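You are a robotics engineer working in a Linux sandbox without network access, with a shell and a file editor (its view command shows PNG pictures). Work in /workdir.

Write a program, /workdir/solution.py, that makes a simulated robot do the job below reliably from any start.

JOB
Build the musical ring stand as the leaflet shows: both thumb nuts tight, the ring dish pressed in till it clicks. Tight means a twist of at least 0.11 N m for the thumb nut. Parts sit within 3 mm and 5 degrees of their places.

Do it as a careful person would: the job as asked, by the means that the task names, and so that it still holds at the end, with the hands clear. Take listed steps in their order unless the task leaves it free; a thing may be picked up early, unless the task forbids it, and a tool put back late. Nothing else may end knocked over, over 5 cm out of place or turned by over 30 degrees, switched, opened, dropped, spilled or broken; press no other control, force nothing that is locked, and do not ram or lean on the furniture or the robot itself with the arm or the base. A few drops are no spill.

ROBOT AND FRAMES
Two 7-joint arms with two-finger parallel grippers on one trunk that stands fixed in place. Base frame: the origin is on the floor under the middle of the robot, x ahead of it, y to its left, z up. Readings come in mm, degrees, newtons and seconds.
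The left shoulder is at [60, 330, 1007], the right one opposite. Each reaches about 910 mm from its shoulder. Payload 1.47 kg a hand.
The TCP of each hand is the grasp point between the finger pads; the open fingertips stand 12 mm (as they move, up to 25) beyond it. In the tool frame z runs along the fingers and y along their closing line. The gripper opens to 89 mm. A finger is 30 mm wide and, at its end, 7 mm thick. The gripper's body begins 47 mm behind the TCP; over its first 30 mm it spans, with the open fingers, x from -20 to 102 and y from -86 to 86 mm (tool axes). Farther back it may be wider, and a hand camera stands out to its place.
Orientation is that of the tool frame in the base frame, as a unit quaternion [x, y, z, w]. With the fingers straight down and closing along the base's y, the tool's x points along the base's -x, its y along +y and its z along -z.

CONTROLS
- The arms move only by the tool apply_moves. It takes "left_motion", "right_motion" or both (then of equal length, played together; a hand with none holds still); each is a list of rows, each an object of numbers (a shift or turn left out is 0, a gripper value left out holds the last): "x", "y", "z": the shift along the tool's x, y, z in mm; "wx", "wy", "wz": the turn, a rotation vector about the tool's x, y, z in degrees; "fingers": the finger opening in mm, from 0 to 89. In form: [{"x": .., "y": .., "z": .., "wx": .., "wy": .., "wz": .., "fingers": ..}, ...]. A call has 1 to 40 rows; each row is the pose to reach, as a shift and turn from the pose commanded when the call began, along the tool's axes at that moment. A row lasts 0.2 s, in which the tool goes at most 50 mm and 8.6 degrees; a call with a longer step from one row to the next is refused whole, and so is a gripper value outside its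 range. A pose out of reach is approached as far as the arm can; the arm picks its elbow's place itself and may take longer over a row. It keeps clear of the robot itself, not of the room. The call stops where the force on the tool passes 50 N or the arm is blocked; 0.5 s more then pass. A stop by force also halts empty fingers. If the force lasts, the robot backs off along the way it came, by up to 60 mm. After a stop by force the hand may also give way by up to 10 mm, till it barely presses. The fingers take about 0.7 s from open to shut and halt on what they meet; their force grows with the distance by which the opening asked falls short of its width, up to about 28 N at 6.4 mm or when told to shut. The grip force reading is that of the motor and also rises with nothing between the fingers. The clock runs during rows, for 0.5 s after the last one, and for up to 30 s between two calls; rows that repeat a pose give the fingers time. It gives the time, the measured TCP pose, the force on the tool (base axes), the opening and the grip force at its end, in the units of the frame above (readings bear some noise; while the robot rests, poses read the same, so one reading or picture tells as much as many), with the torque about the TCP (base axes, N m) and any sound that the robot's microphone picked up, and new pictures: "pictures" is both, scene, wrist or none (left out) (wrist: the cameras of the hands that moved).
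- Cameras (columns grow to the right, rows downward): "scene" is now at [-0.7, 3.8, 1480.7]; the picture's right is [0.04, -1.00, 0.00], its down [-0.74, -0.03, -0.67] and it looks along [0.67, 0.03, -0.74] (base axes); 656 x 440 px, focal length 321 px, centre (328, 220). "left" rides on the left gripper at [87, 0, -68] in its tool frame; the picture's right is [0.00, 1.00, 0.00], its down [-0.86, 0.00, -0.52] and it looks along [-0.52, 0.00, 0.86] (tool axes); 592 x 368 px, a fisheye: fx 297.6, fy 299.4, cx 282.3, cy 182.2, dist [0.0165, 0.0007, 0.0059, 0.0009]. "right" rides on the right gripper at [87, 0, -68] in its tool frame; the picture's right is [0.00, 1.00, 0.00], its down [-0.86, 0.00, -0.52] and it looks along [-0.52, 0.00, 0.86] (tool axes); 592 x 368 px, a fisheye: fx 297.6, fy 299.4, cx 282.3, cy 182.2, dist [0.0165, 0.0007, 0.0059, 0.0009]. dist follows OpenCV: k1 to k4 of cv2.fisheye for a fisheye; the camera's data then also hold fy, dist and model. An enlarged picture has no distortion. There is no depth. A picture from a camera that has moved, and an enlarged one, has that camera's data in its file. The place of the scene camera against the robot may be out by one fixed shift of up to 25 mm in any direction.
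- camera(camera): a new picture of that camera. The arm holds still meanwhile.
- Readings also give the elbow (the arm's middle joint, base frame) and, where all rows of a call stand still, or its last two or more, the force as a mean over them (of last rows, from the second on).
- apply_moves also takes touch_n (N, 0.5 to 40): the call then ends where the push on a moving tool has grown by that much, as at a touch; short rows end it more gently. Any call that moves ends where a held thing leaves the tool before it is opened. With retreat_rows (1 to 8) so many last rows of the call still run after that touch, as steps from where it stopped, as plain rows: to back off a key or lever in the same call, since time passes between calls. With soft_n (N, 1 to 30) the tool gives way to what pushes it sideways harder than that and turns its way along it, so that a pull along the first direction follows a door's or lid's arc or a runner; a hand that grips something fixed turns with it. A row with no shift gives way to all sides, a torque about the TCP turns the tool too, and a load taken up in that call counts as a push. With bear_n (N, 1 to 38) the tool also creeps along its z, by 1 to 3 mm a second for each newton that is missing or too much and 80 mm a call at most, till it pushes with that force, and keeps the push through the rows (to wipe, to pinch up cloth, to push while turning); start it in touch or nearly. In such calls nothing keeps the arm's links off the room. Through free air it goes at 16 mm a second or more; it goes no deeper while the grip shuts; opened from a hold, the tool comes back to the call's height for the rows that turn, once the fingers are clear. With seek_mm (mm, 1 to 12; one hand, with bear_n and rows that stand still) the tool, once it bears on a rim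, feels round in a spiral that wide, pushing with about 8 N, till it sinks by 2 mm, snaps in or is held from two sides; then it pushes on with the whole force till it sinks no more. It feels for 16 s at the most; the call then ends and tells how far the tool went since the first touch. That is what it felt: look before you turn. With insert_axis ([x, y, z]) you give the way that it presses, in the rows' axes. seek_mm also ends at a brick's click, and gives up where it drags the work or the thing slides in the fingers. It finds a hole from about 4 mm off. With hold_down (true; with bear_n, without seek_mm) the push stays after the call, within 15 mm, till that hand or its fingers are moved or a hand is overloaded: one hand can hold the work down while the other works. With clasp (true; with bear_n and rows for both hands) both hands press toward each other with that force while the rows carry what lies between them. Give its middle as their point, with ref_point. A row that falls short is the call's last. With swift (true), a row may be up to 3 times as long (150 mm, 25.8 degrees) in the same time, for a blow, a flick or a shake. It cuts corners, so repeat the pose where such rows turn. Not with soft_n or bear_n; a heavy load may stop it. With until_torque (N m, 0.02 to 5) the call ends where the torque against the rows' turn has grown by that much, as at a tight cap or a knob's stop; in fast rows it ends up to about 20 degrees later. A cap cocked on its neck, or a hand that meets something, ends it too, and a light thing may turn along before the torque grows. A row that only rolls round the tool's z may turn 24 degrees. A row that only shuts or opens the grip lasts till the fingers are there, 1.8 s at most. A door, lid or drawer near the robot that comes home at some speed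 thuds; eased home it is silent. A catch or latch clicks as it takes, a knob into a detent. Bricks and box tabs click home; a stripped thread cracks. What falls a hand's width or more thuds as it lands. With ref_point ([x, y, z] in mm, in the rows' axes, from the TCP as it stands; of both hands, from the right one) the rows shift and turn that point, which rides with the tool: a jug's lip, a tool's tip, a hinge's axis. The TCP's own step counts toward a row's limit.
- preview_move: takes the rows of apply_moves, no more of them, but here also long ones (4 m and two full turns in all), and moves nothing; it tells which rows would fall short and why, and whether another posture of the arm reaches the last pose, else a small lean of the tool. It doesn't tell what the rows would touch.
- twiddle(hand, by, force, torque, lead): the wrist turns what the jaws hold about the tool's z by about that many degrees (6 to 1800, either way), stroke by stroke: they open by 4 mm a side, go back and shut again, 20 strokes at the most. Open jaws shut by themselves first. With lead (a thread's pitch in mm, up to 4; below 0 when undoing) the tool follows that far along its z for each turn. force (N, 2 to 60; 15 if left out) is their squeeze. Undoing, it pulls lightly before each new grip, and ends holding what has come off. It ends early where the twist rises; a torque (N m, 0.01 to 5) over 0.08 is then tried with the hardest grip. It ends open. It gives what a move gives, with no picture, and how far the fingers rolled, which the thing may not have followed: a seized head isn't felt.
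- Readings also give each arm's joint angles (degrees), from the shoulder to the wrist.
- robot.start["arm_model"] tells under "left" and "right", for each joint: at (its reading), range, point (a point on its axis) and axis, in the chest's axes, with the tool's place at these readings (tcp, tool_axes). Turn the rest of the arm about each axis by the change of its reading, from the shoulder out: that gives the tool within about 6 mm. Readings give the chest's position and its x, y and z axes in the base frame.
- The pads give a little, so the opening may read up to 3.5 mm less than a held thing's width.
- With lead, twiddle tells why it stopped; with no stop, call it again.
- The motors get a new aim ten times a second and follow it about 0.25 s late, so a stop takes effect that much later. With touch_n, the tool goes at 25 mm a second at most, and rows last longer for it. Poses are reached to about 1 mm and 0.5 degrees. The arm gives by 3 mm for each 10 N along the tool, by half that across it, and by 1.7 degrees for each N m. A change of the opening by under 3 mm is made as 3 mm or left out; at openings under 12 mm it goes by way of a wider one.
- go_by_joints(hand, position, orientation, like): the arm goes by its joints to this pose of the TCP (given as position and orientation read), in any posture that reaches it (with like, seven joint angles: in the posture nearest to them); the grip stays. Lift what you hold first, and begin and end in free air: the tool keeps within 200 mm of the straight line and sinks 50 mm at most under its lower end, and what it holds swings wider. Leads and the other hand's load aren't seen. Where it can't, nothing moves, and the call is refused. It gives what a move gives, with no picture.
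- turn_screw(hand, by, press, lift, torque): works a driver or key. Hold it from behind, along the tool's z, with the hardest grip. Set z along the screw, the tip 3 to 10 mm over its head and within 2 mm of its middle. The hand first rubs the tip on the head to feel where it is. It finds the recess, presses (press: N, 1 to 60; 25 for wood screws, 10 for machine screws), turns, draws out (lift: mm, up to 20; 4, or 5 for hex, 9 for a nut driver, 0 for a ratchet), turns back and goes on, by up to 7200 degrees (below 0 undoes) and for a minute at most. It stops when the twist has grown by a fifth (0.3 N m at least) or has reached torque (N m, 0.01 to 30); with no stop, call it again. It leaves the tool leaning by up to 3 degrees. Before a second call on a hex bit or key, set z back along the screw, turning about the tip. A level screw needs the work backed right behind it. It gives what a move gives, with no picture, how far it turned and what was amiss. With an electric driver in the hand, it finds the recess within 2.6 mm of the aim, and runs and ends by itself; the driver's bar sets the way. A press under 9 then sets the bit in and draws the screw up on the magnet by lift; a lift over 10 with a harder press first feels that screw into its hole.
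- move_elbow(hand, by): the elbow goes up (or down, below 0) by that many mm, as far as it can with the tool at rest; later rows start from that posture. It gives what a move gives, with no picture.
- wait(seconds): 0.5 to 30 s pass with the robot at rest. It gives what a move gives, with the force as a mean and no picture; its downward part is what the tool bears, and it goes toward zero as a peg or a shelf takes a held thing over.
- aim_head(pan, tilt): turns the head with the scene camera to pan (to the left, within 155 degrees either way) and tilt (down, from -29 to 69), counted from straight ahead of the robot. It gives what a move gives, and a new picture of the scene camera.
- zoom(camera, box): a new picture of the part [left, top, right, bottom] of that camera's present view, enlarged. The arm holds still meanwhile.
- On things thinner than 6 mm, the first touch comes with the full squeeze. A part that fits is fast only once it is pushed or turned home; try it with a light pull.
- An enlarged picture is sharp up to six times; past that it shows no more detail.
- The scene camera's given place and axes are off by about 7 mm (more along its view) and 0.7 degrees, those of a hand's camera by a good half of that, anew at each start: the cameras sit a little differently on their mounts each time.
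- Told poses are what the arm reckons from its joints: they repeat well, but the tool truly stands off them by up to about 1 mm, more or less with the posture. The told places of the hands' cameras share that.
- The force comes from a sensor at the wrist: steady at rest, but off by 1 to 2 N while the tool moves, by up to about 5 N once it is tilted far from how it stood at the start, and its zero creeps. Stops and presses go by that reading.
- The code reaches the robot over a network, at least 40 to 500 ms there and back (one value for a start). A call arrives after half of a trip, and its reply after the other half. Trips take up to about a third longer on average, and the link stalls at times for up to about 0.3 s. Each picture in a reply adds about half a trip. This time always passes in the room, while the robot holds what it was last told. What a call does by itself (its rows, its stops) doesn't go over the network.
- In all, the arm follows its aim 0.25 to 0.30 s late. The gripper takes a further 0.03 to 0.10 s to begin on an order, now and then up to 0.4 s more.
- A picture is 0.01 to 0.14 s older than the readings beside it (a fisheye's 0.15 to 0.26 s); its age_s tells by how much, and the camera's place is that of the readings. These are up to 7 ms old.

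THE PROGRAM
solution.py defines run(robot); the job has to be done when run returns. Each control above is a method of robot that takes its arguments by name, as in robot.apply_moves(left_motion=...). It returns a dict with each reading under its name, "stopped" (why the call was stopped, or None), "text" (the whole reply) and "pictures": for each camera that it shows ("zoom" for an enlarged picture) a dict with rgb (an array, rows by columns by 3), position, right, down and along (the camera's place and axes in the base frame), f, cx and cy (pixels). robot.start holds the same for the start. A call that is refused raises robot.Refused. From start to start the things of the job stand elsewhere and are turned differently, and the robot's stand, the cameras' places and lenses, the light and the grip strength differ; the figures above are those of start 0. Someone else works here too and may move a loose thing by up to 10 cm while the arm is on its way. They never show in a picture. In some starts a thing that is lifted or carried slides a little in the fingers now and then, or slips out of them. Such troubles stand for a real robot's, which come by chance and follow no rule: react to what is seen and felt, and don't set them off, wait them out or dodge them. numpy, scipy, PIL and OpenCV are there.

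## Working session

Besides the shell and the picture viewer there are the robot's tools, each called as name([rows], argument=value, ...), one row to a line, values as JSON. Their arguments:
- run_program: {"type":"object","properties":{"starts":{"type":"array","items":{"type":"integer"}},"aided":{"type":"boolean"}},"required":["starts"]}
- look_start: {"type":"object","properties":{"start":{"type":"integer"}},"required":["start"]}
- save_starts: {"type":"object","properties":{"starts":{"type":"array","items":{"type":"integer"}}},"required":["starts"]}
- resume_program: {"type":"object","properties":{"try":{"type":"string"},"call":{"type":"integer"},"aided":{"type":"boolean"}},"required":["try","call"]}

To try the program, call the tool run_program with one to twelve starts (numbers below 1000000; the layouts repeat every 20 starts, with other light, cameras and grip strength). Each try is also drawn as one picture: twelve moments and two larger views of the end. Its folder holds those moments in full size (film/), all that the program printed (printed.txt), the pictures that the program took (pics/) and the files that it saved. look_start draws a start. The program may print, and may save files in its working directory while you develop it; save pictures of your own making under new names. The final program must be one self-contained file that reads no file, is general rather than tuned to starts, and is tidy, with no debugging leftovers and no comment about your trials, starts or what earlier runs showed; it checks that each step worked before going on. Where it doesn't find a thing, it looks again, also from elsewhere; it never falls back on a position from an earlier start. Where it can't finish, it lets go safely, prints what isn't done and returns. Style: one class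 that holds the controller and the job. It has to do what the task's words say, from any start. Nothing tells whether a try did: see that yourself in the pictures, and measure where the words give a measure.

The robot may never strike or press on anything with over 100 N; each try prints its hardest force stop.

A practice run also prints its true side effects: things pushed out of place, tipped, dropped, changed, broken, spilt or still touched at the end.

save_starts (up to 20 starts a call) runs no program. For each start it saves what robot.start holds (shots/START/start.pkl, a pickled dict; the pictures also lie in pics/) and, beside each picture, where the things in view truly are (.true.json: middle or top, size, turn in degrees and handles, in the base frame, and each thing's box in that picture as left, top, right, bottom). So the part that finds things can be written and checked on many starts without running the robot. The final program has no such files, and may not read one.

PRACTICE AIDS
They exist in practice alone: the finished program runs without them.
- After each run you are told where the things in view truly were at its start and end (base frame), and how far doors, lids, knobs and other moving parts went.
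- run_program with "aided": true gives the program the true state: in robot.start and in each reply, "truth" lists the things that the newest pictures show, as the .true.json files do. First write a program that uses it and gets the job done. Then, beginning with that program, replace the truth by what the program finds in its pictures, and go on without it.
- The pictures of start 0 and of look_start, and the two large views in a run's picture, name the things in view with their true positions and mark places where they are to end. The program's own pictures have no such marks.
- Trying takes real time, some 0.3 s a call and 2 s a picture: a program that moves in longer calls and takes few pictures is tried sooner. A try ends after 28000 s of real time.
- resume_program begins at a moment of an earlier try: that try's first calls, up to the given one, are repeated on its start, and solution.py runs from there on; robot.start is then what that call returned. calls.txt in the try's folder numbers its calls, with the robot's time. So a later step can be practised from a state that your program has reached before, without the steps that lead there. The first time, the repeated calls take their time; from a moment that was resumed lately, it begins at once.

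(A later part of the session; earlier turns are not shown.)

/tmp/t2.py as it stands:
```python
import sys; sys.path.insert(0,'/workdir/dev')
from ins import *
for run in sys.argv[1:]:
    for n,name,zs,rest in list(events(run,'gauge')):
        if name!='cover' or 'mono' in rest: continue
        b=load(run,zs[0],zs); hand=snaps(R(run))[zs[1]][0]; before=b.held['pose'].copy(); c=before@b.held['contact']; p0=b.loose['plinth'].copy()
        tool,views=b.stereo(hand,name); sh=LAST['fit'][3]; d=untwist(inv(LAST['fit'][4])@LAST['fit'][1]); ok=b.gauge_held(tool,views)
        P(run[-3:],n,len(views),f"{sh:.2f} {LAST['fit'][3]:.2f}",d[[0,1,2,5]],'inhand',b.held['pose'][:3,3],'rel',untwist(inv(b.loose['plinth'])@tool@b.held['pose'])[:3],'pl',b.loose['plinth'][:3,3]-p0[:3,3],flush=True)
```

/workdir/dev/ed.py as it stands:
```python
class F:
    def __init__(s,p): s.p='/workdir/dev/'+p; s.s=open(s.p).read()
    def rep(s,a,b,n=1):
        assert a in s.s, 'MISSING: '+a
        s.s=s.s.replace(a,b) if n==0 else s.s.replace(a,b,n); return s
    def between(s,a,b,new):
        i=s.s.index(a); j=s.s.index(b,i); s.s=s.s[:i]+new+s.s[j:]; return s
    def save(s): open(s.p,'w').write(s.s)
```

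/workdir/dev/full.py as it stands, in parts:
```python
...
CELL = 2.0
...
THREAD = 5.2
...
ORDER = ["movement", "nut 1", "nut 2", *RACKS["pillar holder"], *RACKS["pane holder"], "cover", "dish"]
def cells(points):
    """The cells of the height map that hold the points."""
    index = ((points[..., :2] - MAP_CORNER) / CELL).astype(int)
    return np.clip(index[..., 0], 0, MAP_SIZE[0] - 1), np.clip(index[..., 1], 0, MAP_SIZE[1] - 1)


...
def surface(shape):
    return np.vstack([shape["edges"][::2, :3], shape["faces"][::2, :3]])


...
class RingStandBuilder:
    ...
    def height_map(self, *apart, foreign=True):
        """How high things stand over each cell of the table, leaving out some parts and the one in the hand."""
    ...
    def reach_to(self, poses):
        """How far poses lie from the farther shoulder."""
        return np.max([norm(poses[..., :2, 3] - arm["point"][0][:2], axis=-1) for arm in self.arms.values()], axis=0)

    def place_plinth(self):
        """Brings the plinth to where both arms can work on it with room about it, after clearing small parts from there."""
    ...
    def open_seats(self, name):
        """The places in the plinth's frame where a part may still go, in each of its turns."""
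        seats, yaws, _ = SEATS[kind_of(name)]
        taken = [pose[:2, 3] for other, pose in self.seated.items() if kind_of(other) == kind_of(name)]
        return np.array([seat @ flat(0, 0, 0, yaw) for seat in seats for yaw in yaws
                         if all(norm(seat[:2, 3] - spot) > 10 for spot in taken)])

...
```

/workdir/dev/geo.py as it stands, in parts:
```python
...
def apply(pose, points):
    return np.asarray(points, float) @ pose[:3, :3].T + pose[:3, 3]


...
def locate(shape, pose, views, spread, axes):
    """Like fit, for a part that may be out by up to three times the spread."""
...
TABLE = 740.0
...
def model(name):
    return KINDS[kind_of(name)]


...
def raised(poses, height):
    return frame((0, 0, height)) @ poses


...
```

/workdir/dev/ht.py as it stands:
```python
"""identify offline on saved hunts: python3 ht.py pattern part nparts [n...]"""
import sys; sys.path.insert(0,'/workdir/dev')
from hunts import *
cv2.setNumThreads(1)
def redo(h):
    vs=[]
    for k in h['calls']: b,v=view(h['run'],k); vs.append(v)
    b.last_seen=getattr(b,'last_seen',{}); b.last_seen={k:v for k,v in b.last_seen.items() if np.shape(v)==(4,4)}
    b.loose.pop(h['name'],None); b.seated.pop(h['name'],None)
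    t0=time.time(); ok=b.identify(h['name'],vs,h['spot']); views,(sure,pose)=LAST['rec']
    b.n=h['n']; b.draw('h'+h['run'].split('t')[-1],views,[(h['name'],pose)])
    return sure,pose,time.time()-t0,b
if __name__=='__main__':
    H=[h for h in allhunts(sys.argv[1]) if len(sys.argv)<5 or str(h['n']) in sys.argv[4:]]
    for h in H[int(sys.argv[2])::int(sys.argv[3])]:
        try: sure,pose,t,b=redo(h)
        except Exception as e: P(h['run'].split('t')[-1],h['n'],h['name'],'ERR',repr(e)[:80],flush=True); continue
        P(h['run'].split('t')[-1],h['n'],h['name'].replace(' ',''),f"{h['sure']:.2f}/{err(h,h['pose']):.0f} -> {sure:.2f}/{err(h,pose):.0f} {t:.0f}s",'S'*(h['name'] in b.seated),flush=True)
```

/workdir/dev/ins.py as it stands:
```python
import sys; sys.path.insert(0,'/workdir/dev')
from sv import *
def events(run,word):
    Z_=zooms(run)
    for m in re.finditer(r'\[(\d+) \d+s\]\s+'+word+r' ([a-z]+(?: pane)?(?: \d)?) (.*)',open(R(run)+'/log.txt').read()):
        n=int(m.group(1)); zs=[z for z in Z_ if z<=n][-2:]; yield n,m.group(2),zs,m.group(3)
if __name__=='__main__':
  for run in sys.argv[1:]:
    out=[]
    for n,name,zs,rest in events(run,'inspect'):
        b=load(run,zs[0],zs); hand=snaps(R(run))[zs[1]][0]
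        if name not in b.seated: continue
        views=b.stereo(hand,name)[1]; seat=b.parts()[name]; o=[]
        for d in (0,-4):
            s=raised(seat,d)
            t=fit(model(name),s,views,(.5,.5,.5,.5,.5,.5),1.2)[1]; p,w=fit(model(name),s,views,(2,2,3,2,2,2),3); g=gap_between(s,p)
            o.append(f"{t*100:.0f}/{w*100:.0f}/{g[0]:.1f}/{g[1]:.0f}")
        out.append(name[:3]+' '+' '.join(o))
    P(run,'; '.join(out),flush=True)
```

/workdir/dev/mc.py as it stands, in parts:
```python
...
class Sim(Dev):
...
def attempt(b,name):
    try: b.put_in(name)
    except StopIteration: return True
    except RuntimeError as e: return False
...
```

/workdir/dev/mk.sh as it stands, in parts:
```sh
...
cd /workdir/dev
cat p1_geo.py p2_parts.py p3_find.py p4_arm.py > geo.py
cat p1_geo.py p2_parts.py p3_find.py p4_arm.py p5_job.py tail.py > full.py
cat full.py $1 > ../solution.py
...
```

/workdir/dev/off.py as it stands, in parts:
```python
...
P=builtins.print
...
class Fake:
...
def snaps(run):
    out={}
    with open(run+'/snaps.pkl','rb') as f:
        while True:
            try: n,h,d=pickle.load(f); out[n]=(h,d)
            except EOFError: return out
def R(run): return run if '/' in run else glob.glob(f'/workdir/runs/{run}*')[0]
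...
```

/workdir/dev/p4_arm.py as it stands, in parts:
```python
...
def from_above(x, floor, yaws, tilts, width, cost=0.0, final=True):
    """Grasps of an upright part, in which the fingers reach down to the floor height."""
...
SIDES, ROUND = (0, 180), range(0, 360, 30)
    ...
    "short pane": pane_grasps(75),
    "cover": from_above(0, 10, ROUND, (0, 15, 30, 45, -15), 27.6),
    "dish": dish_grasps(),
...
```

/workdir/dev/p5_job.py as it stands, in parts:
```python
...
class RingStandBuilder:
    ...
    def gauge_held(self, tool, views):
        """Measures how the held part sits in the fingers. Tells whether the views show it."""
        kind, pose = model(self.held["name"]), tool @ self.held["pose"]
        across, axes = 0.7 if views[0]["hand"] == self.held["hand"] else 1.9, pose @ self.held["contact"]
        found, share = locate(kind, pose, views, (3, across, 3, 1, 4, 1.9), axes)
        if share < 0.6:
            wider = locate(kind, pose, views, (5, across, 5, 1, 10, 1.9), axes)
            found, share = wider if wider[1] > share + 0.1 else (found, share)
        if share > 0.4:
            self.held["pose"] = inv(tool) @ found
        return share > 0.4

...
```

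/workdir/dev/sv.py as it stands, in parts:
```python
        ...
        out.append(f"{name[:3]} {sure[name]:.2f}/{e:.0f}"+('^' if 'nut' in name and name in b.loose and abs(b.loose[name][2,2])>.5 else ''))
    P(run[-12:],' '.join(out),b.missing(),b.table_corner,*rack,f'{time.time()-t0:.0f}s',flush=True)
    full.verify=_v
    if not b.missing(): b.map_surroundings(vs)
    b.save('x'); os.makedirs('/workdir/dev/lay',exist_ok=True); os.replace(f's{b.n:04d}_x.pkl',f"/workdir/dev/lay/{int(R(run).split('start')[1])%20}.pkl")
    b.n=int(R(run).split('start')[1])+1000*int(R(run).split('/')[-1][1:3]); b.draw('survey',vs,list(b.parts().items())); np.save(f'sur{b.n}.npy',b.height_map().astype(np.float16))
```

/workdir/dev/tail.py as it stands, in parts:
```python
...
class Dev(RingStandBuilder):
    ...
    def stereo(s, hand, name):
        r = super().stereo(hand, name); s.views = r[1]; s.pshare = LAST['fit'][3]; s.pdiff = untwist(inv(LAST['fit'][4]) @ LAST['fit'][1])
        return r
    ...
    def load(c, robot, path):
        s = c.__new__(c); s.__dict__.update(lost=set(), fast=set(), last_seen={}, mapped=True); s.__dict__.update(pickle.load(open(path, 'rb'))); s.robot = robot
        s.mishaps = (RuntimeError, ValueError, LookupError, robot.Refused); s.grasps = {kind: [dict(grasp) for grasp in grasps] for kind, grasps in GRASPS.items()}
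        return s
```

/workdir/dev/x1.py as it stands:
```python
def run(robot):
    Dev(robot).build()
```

```bash
cd /workdir/dev; export OPENBLAS_NUM_THREADS=1; sed -i "s/if name!='cover' or 'mono' in rest: continue/if not name.startswith('cover') or 'mono' in rest: continue\n        name='cover'/" /tmp/t2.py; cat > sim.py <<'E'
"""whole plan per layout"""
import sys; sys.path.insert(0,'/workdir/dev')
from mc import *
sys.path.insert(0,'/tmp')
for k in sys.argv[1:]:
    b=Sim.load(Fake(''),f'/workdir/dev/lay/{k}.pkl'); b.steps=[]; t0=time.time(); p0=b.loose['plinth'].copy()
    try: b.place_plinth()
    except RuntimeError as e: b.steps.append(str(e))
    p=b.loose['plinth']; b.steps.append('|')
    for n in ORDER:
        if not attempt(b,n): b.steps.append('FAIL'+n)
        seat=b.open_seats(n)[0]; b.seated[n]=raised(seat,-THREAD*('nut' in n)); b.loose.pop(n,None); b.held=None
    h=b.height_map('plinth',*b.seated); d=CELL*ndimage.distance_transform_edt(h<=TABLE)[cells(apply(p,surface(model('plinth'))))].min()
    P(k,p0[:2,3].round(),p[:2,3].round(),'reach',round(b.reach_to(p)),'edge',round(apply(p,model('plinth')['corners'])[:,0].min()-b.table_corner[0]),'gap',round(d),' '.join(b.steps).replace('pilr pilr pilr pilr','').replace('lonl lonl shol shol',''),f'{time.time()-t0:.0f}s',flush=True)
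E
(python3 /tmp/t2.py 029_start101 029_start106 029_start109 > /tmp/b.txt 2>&1;  python3 sim.py 0 1 2 3 4 >> /tmp/b.txt 2>&1) & python3 sim.py 5 6 7 8 9 10 17 18 > /tmp/a.txt 2>&1; wait; cat /tmp/b.txt /tmp/a.txt
```

```text
101 592 1 0.19 0.81 [ 1.25  0.84 -0.17 -0.11] inhand [-0.99 -0.63 35.72] rel [ 0.18 -2.06 98.85] pl [-0.75 -2.33 -0.01]
101 595 2 0.79 0.92 [ 0.41 -0.5  -0.91 -0.35] inhand [-0.36  0.06 35.12] rel [-0.97 -0.51 92.71] pl [ 0.18 -0.27  1.12]
106 522 2 0.93 0.94 [ 1.87 -0.58 -0.3   0.1 ] inhand [ 0.13  0.13 34.97] rel [ 3.16  1.26 97.  ] pl [-0.11 -4.    1.96]
106 525 2 0.88 0.93 [ 1.21 -0.91 -0.51  0.18] inhand [ 0.14  0.1  35.04] rel [-0.7  -0.24 93.39] pl [-1.33 -0.44  0.34]
106 530 1 0.12 0.30 [-0.86  1.11 -0.22  0.04] inhand [ 8.64 -1.71 34.04] rel [ 3.49 -5.87 95.26] pl [ 0.06  0.   -0.07]
106 533 1 0.48 0.88 [ 0.99 -0.65  0.46  0.28] inhand [ 1.5  -2.33 36.03] rel [-0.27 -0.17 93.91] pl [-0.03  0.01 -0.03]
106 536 2 0.92 0.94 [ 1.33 -1.47  0.09  0.13] inhand [-0.25 -0.06 35.2 ] rel [-1.57 -0.42 93.96] pl [-1.94 -0.38 -0.05]
106 541 2 0.91 0.93 [ 1.32 -1.47  0.03  0.09] inhand [-0.3  -0.13 35.2 ] rel [-1.43 -0.73 93.13] pl [-1.91 -0.32 -0.1 ]
106 546 2 0.93 0.95 [ 1.09 -1.34  0.1   0.09] inhand [-0.19 -0.13 35.18] rel [-0.28  0.51 93.24] pl [-1.75 -0.18 -0.19]
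106 549 2 0.90 0.89 [ 1.49 -1.32  0.09  0.06] inhand [-0.22 -0.15 35.19] rel [-2.41 -1.44 93.76] pl [-1.89 -0.54 -0.05]
106 554 2 0.92 0.89 [ 1.56 -1.37 -0.34  0.02] inhand [-0.26 -0.18 35.17] rel [-2.15 -1.33 92.9 ] pl [-1.95 -0.73  0.35]
106 559 2 0.93 0.91 [ 1.13 -1.14 -0.    0.  ] inhand [-0.21 -0.16 35.11] rel [-0.45 -1.92 93.64] pl [-1.69 -0.78  0.34]
106 562 2 0.94 0.95 [ 1.21 -1.37 -0.06  0.11] inhand [-0.21 -0.18 35.15] rel [-2.86  0.23 94.1 ] pl [-1.67 -0.   -0.23]
106 570 2 0.94 0.95 [ 1.35 -1.34 -0.17  0.06] inhand [-0.21 -0.18 35.14] rel [ -1.19   0.36 100.54] pl [-1.84 -0.4   0.05]
106 573 2 0.91 0.90 [ 1.39 -1.36  0.06  0.08] inhand [-0.24 -0.19 35.14] rel [-1.5  -1.4  93.74] pl [-1.89 -0.46  0.02]
106 578 2 0.92 0.91 [ 1.42 -1.53  0.13  0.07] inhand [-0.27 -0.23 35.13] rel [-1.17 -1.07 93.1 ] pl [-2.02 -0.42 -0.1 ]
106 583 2 0.94 0.94 [ 1.27 -1.28  0.03  0.1 ] inhand [-0.26 -0.21 35.09] rel [-1.95 -0.48 93.23] pl [-1.77 -0.41 -0.07]
106 588 2 0.92 0.94 [ 1.04 -1.56  0.11  0.14] inhand [-0.26 -0.24 35.05] rel [-0.39  0.43 93.72] pl [-1.86 -0.08 -0.13]
106 591 2 0.94 0.91 [ 1.51 -1.17 -0.16  0.  ] inhand [-0.25 -0.23 35.04] rel [-2.55 -1.6  93.57] pl [-1.75 -0.67  0.16]
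106 596 2 0.93 0.93 [ 1.42 -1.28 -0.11  0.09] inhand [-0.28 -0.24 35.01] rel [-2.68 -1.82 94.01] pl [-1.81 -0.53  0.14]
106 599 2 0.93 0.90 [ 1.31 -1.62  0.1   0.1 ] inhand [-0.32 -0.26 35.03] rel [-0.25 -1.39 93.59] pl [-2.05 -0.3  -0.1 ]
106 604 2 0.93 0.96 [ 1.21 -1.3   0.21  0.02] inhand [-0.23 -0.31 34.95] rel [ 0.33 -2.06 93.21] pl [-1.91 -0.7   0.08]
106 607 2 0.92 0.93 [ 1.5  -1.5   0.12  0.1 ] inhand [-0.25 -0.3  34.96] rel [-3.1   0.53 93.88] pl [-1.87 -0.21 -0.42]
106 641 2 0.93 0.93 [ 1.63 -0.5  -0.39  0.1 ] inhand [ 0.04  0.14 34.89] rel [ 4.55  1.8  97.85] pl [-0.63 -4.41  1.14]
106 644 2 0.85 0.91 [ 1.14 -1.25 -0.27  0.43] inhand [-0.02  0.06 34.96] rel [-0.92 -0.47 93.45] pl [-1.52 -0.08 -0.08]
106 649 2 0.88 0.91 [ 1.52 -0.85 -0.49  0.16] inhand [-0.07  0.05 34.88] rel [-1.12 -0.34 92.86] pl [-1.48 -0.81  0.54]
106 654 1 0.15 0.45 [ 0.86 -0.91  0.07  0.08] inhand [ 1.88 -3.22 36.53] rel [ 0.65  0.8  92.07] pl [-0.   -0.09 -0.03]
106 657 1 0.46 0.86 [-0.33  2.5   0.11  0.17] inhand [ 1.33 -2.35 35.94] rel [ 0.54  0.84 93.35] pl [-0.04 -0.05  0.  ]
106 660 2 0.93 0.95 [ 1.34 -1.54 -0.15  0.08] inhand [-0.39 -0.11 34.96] rel [-0.8   0.57 94.15] pl [-1.97 -0.3   0.12]
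106 665 2 0.92 0.93 [ 1.4  -1.36 -0.04  0.09] inhand [-0.44 -0.15 34.95] rel [-0.13  0.34 93.06] pl [-1.89 -0.33 -0.02]
106 668 2 0.93 0.94 [ 1.48 -1.2  -0.34  0.07] inhand [-0.42 -0.14 34.94] rel [-2.65 -1.29 93.73] pl [-1.78 -0.63  0.35]
106 673 2 0.93 0.93 [ 1.38 -1.3  -0.36  0.02] inhand [-0.41 -0.14 34.94] rel [-2.04 -1.37 93.49] pl [-1.8  -0.53  0.39]
106 678 2 0.92 0.91 [ 1.24 -1.07  0.11  0.05] inhand [-0.42 -0.21 34.9 ] rel [-0.43 -1.67 93.45] pl [-1.72 -1.    0.26]
106 681 2 0.93 0.94 [ 1.52 -1.43 -0.15  0.12] inhand [-0.44 -0.21 34.91] rel [-3.34 -0.02 94.03] pl [-1.87 -0.23 -0.19]
106 689 2 0.92 0.95 [ 1.47 -1.26 -0.11  0.07] inhand [-0.42 -0.22 34.87] rel [ -1.65  -0.43 100.9 ] pl [-1.87 -0.37  0.05]
106 692 2 0.93 0.92 [ 1.33 -1.32 -0.16  0.14] inhand [-0.44 -0.25 34.88] rel [-1.94 -0.73 93.44] pl [-1.79 -0.39  0.14]
106 697 2 0.91 0.92 [ 1.27 -1.64 -0.2   0.13] inhand [-0.46 -0.25 34.87] rel [-1.53 -1.18 93.25] pl [-2.03 -0.23  0.18]
106 702 2 0.94 0.94 [ 1.32 -1.26 -0.18  0.08] inhand [-0.42 -0.24 34.82] rel [-1.53 -0.28 93.84] pl [-1.74 -0.4   0.17]
106 707 2 0.93 0.95 [ 1.28 -1.52  0.11  0.1 ] inhand [-0.49 -0.3  34.78] rel [ 0.03  0.45 93.5 ] pl [-2.02 -0.68  0.1 ]
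106 710 2 0.91 0.91 [ 1.38 -1.41 -0.19  0.09] inhand [-0.49 -0.28 34.77] rel [-2.24 -1.25 93.74] pl [-1.81 -0.44  0.14]
106 715 2 0.92 0.91 [ 1.18 -1.23  0.18  0.05] inhand [-0.51 -0.28 34.74] rel [-2.21 -1.2  93.22] pl [-1.82 -0.65  0.12]
106 720 2 0.94 0.95 [ 1.34 -1.24 -0.18 -0.  ] inhand [-0.49 -0.31 34.71] rel [-0.7  -1.62 93.63] pl [-1.74 -0.65  0.28]
106 723 2 0.94 0.93 [ 0.99 -1.68 -0.21  0.1 ] inhand [-0.52 -0.33 34.72] rel [-2.72 -0.19 93.97] pl [-1.81  0.38 -0.13]
106 757 1 0.33 0.85 [0.66 0.79 0.   0.91] inhand [ 1.38 -0.42 35.24] rel [ 4.    0.81 98.55] pl [ 0.59 -3.72  1.32]
106 760 2 0.91 0.89 [ 0.82 -1.26 -0.12  0.01] inhand [-0.26 -0.07 35.32] rel [-0.82 -1.2  93.51] pl [-1.35  0.03 -0.15]
106 763 2 0.94 0.95 [ 1.05 -1.62  0.04  0.11] inhand [-0.37 -0.12 35.41] rel [-0.77 -0.2  93.83] pl [-1.96 -0.04  0.02]
106 768 2 0.87 0.87 [ 0.66 -1.47  0.36  0.14] inhand [-0.4  -0.16 35.42] rel [-0.97 -0.95 93.64] pl [-1.7  -0.12 -0.11]
106 773 2 0.93 0.92 [ 0.98 -1.52  0.1   0.11] inhand [-0.33 -0.16 35.41] rel [-1.37 -0.45 93.45] pl [-1.7   0.23 -0.43]
106 778 2 0.92 0.94 [ 0.83 -1.42  0.2   0.14] inhand [-0.27 -0.16 35.4 ] rel [-0.19  0.41 93.54] pl [-1.64  0.08 -0.21]
106 781 2 0.91 0.90 [ 1.18 -1.43  0.13  0.14] inhand [-0.31 -0.18 35.43] rel [-2.95 -1.49 93.49] pl [-1.77 -0.07 -0.23]
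106 786 2 0.91 0.91 [ 0.78 -1.45  0.21  0.1 ] inhand [-0.22 -0.19 35.38] rel [-2.06 -1.26 92.88] pl [-1.84 -0.58  0.31]
106 791 2 0.92 0.90 [ 0.68 -1.39  0.32  0.06] inhand [-0.33 -0.25 35.35] rel [-0.18 -1.66 92.99] pl [-1.57  0.05 -0.3 ]
106 794 2 0.92 0.94 [ 1.3  -1.41 -0.01  0.13] inhand [-0.29 -0.23 35.34] rel [-3.06  0.11 93.87] pl [-1.7   0.16 -0.48]
106 802 2 0.94 0.94 [ 0.97 -1.43  0.29  0.06] inhand [-0.36 -0.27 35.28] rel [ -1.38   0.27 100.59] pl [-1.8  -0.18 -0.11]
106 805 2 0.92 0.90 [ 0.91 -1.51  0.39  0.16] inhand [-0.42 -0.29 35.3 ] rel [-1.53 -0.79 93.38] pl [-1.72  0.11 -0.48]
106 810 2 0.93 0.94 [ 0.62 -1.29  0.14 -0.02] inhand [-0.44 -0.32 35.23] rel [-0.79 -0.91 92.77] pl [-1.52 -0.21  0.11]
106 815 2 0.94 0.93 [ 0.91 -1.53 -0.05  0.12] inhand [-0.49 -0.33 35.22] rel [-2.21 -0.36 93.59] pl [-1.69  0.11 -0.16]
106 820 2 0.93 0.93 [ 0.87 -1.5   0.04  0.1 ] inhand [-0.47 -0.33 35.18] rel [-0.08 -0.02 93.86] pl [-1.74  0.16 -0.08]
106 823 2 0.94 0.95 [ 1.1  -1.21 -0.22 -0.02] inhand [-0.44 -0.31 35.15] rel [-2.09 -1.67 93.3 ] pl [-1.56 -0.21  0.14]
106 828 2 0.93 0.95 [ 1.16 -1.19 -0.01  0.  ] inhand [-0.43 -0.29 35.13] rel [-2.71 -1.78 93.85] pl [-1.59 -0.36 -0.03]
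106 831 2 0.93 0.95 [ 0.9  -1.3   0.38  0.04] inhand [-0.43 -0.29 35.14] rel [-0.53 -1.34 93.46] pl [-1.78 -0.65  0.09]
106 836 2 0.93 0.95 [ 1.   -1.32  0.52  0.03] inhand [-0.48 -0.35 35.07] rel [-0.62 -1.86 92.86] pl [-1.67 -0.2  -0.46]
106 839 2 0.94 0.94 [ 0.93 -1.38 -0.02  0.11] inhand [-0.5  -0.36 35.1 ] rel [-2.3   0.03 94.11] pl [-1.49  0.41 -0.49]
106 882 2 0.93 0.92 [ 0.94 -1.31  0.18  0.07] inhand [-0.27 -0.14 35.59] rel [ 2.32  1.84 99.52] pl [ 0.   -3.22  0.46]
106 885 2 0.88 0.91 [ 1.25 -0.49 -0.38  0.22] inhand [ 0.12  0.04 35.45] rel [-0.65 -0.73 93.5 ] pl [-1.04 -0.66  0.09]
106 890 2 0.76 0.92 [ 0.71 -0.77 -0.39  0.16] inhand [ 0.08 -0.04 35.41] rel [-1.46 -0.72 93.57] pl [-0.98 -0.09  0.27]
106 895 1 0.48 0.85 [ 0.23 -1.51  0.12  1.5 ] inhand [ 1.17 -1.05 36.23] rel [-0.52  0.35 92.53] pl [-0.13 -0.39  0.29]
106 898 2 0.89 0.92 [ 1.34 -0.88 -0.23  0.17] inhand [-0.36 -0.07 35.64] rel [-0.69  1.17 94.59] pl [-1.31 -0.42  0.08]
106 901 2 0.93 0.94 [ 0.87 -1.14 -0.07  0.09] inhand [-0.47 -0.14 35.7 ] rel [-0.56  0.41 93.82] pl [-1.44 -0.11  0.03]
106 906 2 0.93 0.94 [ 0.74 -1.32  0.22  0.08] inhand [-0.55 -0.16 35.67] rel [ 0.14 -0.08 93.66] pl [-1.64 -0.27 -0.07]
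106 909 2 0.92 0.91 [ 1.2  -1.08  0.14  0.03] inhand [-0.56 -0.17 35.68] rel [-2.33 -1.39 93.23] pl [-1.51 -0.49 -0.07]
106 914 2 0.90 0.90 [ 0.93 -0.99  0.15  0.07] inhand [-0.6  -0.24 35.63] rel [-2.81 -1.19 92.8 ] pl [-1.38 -0.13 -0.19]
106 917 2 0.92 0.94 [ 0.9  -0.94  0.31  0.04] inhand [-0.55 -0.21 35.63] rel [-0.48 -2.05 93.84] pl [-1.32 -0.42 -0.16]
106 922 2 0.93 0.95 [ 0.87 -1.18 -0.12 -0.  ] inhand [-0.57 -0.21 35.62] rel [-0.43 -1.96 93.16] pl [-1.44 -0.21  0.11]
106 925 2 0.93 0.94 [ 1.07 -1.26 -0.16  0.1 ] inhand [-0.6  -0.22 35.64] rel [-2.93  0.47 94.12] pl [-1.44  0.25 -0.38]
106 933 2 0.93 0.95 [ 1.14 -0.87  0.14  0.07] inhand [-0.6  -0.23 35.6 ] rel [ -1.85   0.45 100.41] pl [-1.37 -0.57  0.1 ]
106 936 2 0.90 0.89 [ 0.95 -1.15 -0.07  0.12] inhand [-0.65 -0.24 35.62] rel [-1.06 -0.8  93.61] pl [-1.48 -0.12 -0.08]
106 941 2 0.87 0.91 [ 0.93 -1.27 -0.12  0.14] inhand [-0.66 -0.25 35.59] rel [-1.86 -0.66 93.49] pl [-1.55 -0.14  0.11]
106 946 2 0.91 0.91 [ 0.82 -1.31  0.19  0.1 ] inhand [-0.72 -0.3  35.51] rel [-1.14 -0.9  93.91] pl [-1.65 -0.38  0.06]
106 951 2 0.94 0.94 [ 1.02 -1.34  0.02  0.11] inhand [-0.72 -0.29 35.5 ] rel [-0.4   0.41 93.21] pl [-1.55 -0.05 -0.15]
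106 954 2 0.90 0.91 [ 0.88 -1.05  0.2   0.05] inhand [-0.7  -0.28 35.53] rel [-2.13 -1.2  93.67] pl [-1.37 -0.38  0.  ]
106 959 2 0.93 0.95 [ 1.23 -1.32  0.38  0.11] inhand [-0.67 -0.26 35.46] rel [-2.19 -1.58 93.5 ] pl [-1.84 -0.53 -0.32]
106 964 2 0.94 0.95 [ 0.91 -1.15 -0.03  0.05] inhand [-0.65 -0.28 35.44] rel [-0.54 -1.64 92.57] pl [-1.47 -0.23  0.06]
106 967 2 0.92 0.93 [ 1.1  -1.23 -0.17  0.09] inhand [-0.67 -0.29 35.48] rel [-2.63 -0.04 94.13] pl [-1.45  0.12 -0.18]
106 1001 2 0.93 0.92 [ 1.3  -1.08  0.23 -0.02] inhand [-0.53 -0.04 35.29] rel [ 2.62  1.67 98.9 ] pl [ 0.4  -3.23  0.72]
106 1004 2 0.88 0.91 [ 1.6  -1.29  0.25  0.19] inhand [-0.48 -0.05 35.2 ] rel [-0.94 -1.2  93.61] pl [-1.85 -0.5  -0.54]
106 1009 2 0.93 0.94 [ 1.09 -1.29  0.13  0.08] inhand [-0.52 -0.11 35.1 ] rel [-1.02 -0.63 92.9 ] pl [-1.76 -0.49  0.05]
106 1014 1 0.41 0.85 [ 0.22 -0.81 -0.06  1.22] inhand [ 0.87 -1.34 35.02] rel [-0.51  0.48 92.61] pl [ 0.   -0.21  0.29]
106 1017 1 0.45 0.44 [-0.11  0.12 -0.12  0.16] inhand [ 2.84 -2.41 36.19] rel [ 1.54  2.48 92.78] pl [-0.01 -0.09  0.05]
106 1023 1 0.20 0.86 [1.91 1.13 0.05 0.13] inhand [ 1.5  -1.76 35.39] rel [-0.63  1.71 94.41] pl [-0.01  0.12 -0.06]
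106 1026 2 0.91 0.93 [ 1.31 -1.19  0.03  0.03] inhand [-0.14  0.14 34.68] rel [-1.62 -1.89 93.69] pl [-1.71 -0.56 -0.02]
106 1031 2 0.89 0.92 [ 1.2  -1.13  0.22  0.06] inhand [-0.16  0.1  34.69] rel [-2.55 -2.05 92.66] pl [-1.54 -0.41 -0.22]
106 1034 2 0.90 0.92 [ 1.06 -1.26 -0.03  0.11] inhand [-0.15  0.1  34.69] rel [ 0.02 -1.6  94.16] pl [-1.62 -0.25 -0.  ]
106 1039 2 0.90 0.91 [ 1.05 -1.14  0.13  0.1 ] inhand [-0.13  0.05 34.69] rel [ 0.02 -0.96 93.27] pl [-1.56 -0.36 -0.08]
106 1042 2 0.91 0.93 [ 1.23 -1.27 -0.27  0.12] inhand [-0.14  0.06 34.71] rel [-2.51 -0.34 93.93] pl [-1.58 -0.02 -0.02]
106 1050 2 0.89 0.93 [ 1.26 -1.37 -0.12  0.17] inhand [-0.14 -0.07 34.74] rel [ -1.42   0.63 101.16] pl [-1.79 -0.28  0.02]
106 1053 2 0.86 0.90 [ 0.92 -1.33  0.37  0.15] inhand [-0.15 -0.04 34.75] rel [-0.78 -0.69 93.58] pl [-1.76 -0.44 -0.06]
106 1058 2 0.90 0.91 [ 1.16 -1.17  0.03  0.09] inhand [-0.2  -0.08 34.71] rel [-1.33 -0.65 93.3 ] pl [-1.6  -0.39 -0.01]
106 1063 2 0.87 0.90 [ 1.01 -1.2   0.09  0.13] inhand [-0.11 -0.08 34.7 ] rel [-1.27 -0.66 93.05] pl [-1.58 -0.15 -0.18]
106 1068 2 0.91 0.93 [ 0.74 -1.41 -0.13  0.14] inhand [-0.14 -0.11 34.68] rel [-0.45  0.16 93.69] pl [-1.54  0.18  0.1 ]
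106 1071 2 0.89 0.91 [ 1.25 -1.    0.05  0.05] inhand [-0.16 -0.12 34.72] rel [-2.23 -1.01 93.28] pl [-1.52 -0.56 -0.03]
106 1076 2 0.92 0.93 [ 1.18 -1.18  0.21  0.04] inhand [-0.12 -0.19 34.59] rel [-1.62 -1.58 93.44] pl [-1.6  -0.43 -0.23]
106 1081 2 0.91 0.93 [ 0.94 -1.3   0.09  0.06] inhand [-0.1  -0.23 34.53] rel [-0.36 -1.57 92.89] pl [-1.62 -0.18 -0.07]
106 1084 2 0.91 0.93 [ 1.15 -1.44 -0.26  0.13] inhand [-0.11 -0.22 34.59] rel [-3.03  0.47 93.66] pl [-1.62  0.09 -0.04]
109 566 2 0.91 0.91 [-0.33  1.77 -0.44 -0.07] inhand [-12.76   0.04  35.52] rel [-0.38  1.32 98.55] pl [ 1.3  -1.4   0.46]
109 569 2 0.91 0.91 [-0.12  1.77 -0.61  0.01] inhand [-12.77   0.01  35.5 ] rel [ 0.69 -0.39 92.55] pl [ 0.93 -1.47  0.59]
Traceback (most recent call last):
  File "/workdir/dev/sim.py", line 6, in <module>
    b=Sim.load(Fake(''),f'/workdir/dev/lay/{k}.pkl'); b.steps=[]; t0=time.time(); p0=b.loose['plinth'].copy()
  File "/workdir/dev/full.py", line 1940, in load
    s = c.__new__(c); s.__dict__.update(lost=set(), fast=set(), last_seen={}, mapped=True); s.__dict__.update(pickle.load(open(path, 'rb'))); s.robot = robot
                                                                                                              ~~~~~~~~~~~^^^^^^^^^^^^^^^^^^
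AttributeError: Can't get attribute 'det' on <module '__main__' from '/workdir/dev/sim.py'>
Traceback (most recent call last):
  File "/workdir/dev/sim.py", line 6, in <module>
    b=Sim.load(Fake(''),f'/workdir/dev/lay/{k}.pkl'); b.steps=[]; t0=time.time(); p0=b.loose['plinth'].copy()
  File "/workdir/dev/full.py", line 1940, in load
    s = c.__new__(c); s.__dict__.update(lost=set(), fast=set(), last_seen={}, mapped=True); s.__dict__.update(pickle.load(open(path, 'rb'))); s.robot = robot
                                                                                                              ~~~~~~~~~~~^^^^^^^^^^^^^^^^^^
AttributeError: Can't get attribute 'det' on <module '__main__' from '/workdir/dev/sim.py'>
```

```bash
cd /workdir/dev; export OPENBLAS_NUM_THREADS=1; python3 - <<'E'
import pickle,glob
def det(): pass
for f in glob.glob('/workdir/dev/lay/*.pkl'):
    d=pickle.load(open(f,'rb')); d.pop('detect',None); pickle.dump(d,open(f,'wb'))
E
sed -i "s/    b.save('x');/    del b.detect; b.save('x');/" sv.py
cat > /tmp/t2.py <<'E'
import sys; sys.path.insert(0,'/workdir/dev')
from ins import *
run='029_start101'; zs=[591,592]
b=load(run,zs[0],zs); hand=snaps(R(run))[zs[1]][0]
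b.log=lambda *a:P(*a)
tool,views=b.stereo(hand,'cover')
E
python3 /tmp/t2.py; (python3 sim.py 0 1 2 3 4 5 > /tmp/b.txt 2>&1) & python3 sim.py 6 7 8 9 10 17 18 > /tmp/a.txt 2>&1; wait; cat /tmp/b.txt /tmp/a.txt; ls /tmp/off/o0592*
```

```text
  gauge cover 1 share 0.36 mono inhand [0. 0. 0. 0. 0. 0.]
0 [706.  94.] [544.   6.] reach 589 edge 49 gap 64 nutr plil | movr nutl nutl nutr   covl disr disr 42s
1 [526. 103.] [496.  54.] reach 581 edge 70 gap 61 nutl plil | movr nutr nutr nutl   covl disl disl 38s
2 [589. -40.] [568. -18.] reach 616 edge 75 gap 64 plir | movr nutr nutr nutr nutr   covl disr disr 40s
3 [783.   6.] [544. -30.] reach 603 edge 51 gap 62 movr plir | movr nutr nutr nutr nutr   covl disr disr 40s
4 [ 515. -118.] [508. -54.] reach 590 edge 83 gap 62 plir | movr nutr nutr nutl nutr   covl disr disr 43s
5 [690. -14.] [580.   6.] reach 619 edge 52 gap 26 nutr plir | movr nutr nutr nutr   covl disr disr 50s
6 [599.  44.] [544.  30.] reach 603 edge 100 gap 42 plil | movr nutr nutr nutr nutl nutl   covl disl disl 66s
7 [ 592. -170.] [556. -42.] reach 620 edge 16 gap 32 nutr plir | movr movr nutr nutr nutr   covl disr disr 55s
8 [674. 118.] [532.  66.] reach 616 edge 41 gap 72 nutl nutr plil | movr nutl nutr   covl disl disl 39s
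9 [670.  -2.] [544.  -6.] reach 589 edge 102 gap 62 movr plir | movr nutr nutr nutr nutl nutl   covl disr disr 62s
10 [695.  11.] [568. -18.] reach 616 edge 42 gap 62 nutl plil | movr nutl nutr nutr   covl disr disr 42s
17 [558.  50.] [558.  50.] reach 626 edge 116 gap 42 | movr nutr nutl nutr nutl   covl disr disl 39s
18 [461.  77.] [461.  77.] reach 571 edge 30 gap 34 | movr nutr nutl nutr nutl   covl disr disl 35s
/tmp/off/o0592_gaugecover.jpg
```

View /tmp/off/o0592_gaugecover.jpg

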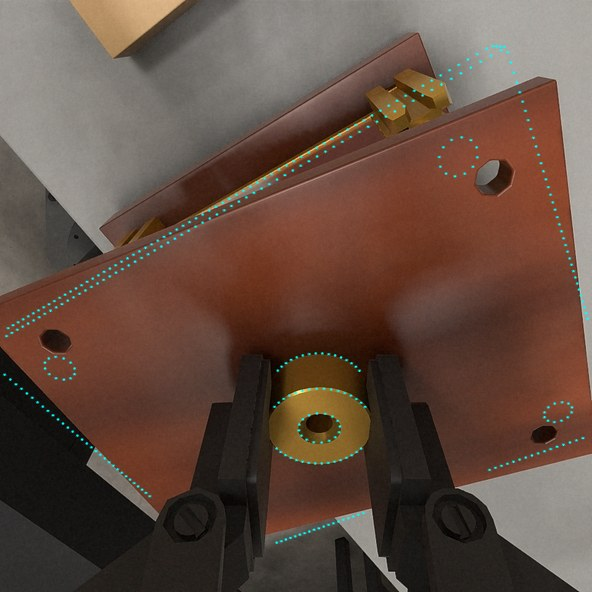

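```bash
cd /workdir/runs; for r in 02[5-9]*; do [ -f $r/log.txt ] && grep -a -m2 -E "route cover|gauge cover" $r/log.txt | sed -E 's/.*route cover ([a-z]+) pick (\[[^]]*\]).*/\1 \2/; s/.*share ([0-9.]+).*inhand/\1/' | tr '\n' ' ' | sed 's/  */ /g' | awk -v r=$r 'NF{print r, $0}'; done
```

```text
025_start0 left [742. 302. 775. 101. 0.] left [743. 301. 775. 101. 0.] 
025_start3 left [760. 217. 775. 22. 0.] left [756. 122. 777. 20. 15.] 
025_start8 left [757. 309. 775. -1. 0.] 0.58 [-1.26 0.77 2.02 -0.01 -0.18 0.1 ] aim-cam [-0.1 -0.22 -0.17 -0.03 -0.04 0.13] 
028_start1 left [705. 373. 775. 39. 0.] left [653. 318. 775. 35. 0.] 
028_start2 left [722. 193. 775. -67. 0.] left [676. 147. 775. -41. 0.] 
028_start9 left [790. 203. 777. 15. 15.] 0.95 [ 1.34 -0.64 0.98 -0.14 0.12 0.22] 
029_start101 left [706. 374. 775. 39. 0.] 0.81 [-0.91 -0.58 0.79 0.16 -0.3 7.57] 
029_start103 left [761. 216. 775. 82. 0.] 0.91 [-1.07 1.17 0.37 -0.16 0.06 7.41] 
029_start105 left [807. 217. 777. -10. 15.] left [843. 147. 778. -12. 30.] 
029_start106 left [663. 293. 775. 45. 0.] 0.96 [ 1.57 -1.19 0.34 -0.02 0.14 -0.12] 
029_start109 left [790. 204. 777. 15. 15.] 0.90 [-1.18 -1.22 0.2 -0.14 -0.2 0.02] 
```

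```bash
cd /workdir/dev; cat > /tmp/e1.py <<'E'
import sys; sys.path.insert(0,'/workdir/dev')
from ed import F
f=F('p5_job.py')
f.rep("wider = locate(kind, pose, views, (5, across, 5, 1, 10, 1.9), axes)","wider = locate(kind, pose, views, (5, across, 5, 1, 10, 4 if self.held[\"name\"] == \"cover\" else 1.9), axes)")
f.save()
f=F('p4_arm.py')
f.rep('"cover": from_above(0, 10, ROUND, ','"cover": from_above(0, 10, np.arange(0, 360, 22.5), ')
f.save()
E
python3 /tmp/e1.py; sh mk.sh x1.py; (while true; do echo $(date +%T) $(free -m | awk 'NR==2{print $3}') $(ps -eo rss,comm --sort=-rss | sed -n 2,4p); sleep 60; done > /tmp/mem.txt 2>&1 &) 
```

```text
(no output)
```

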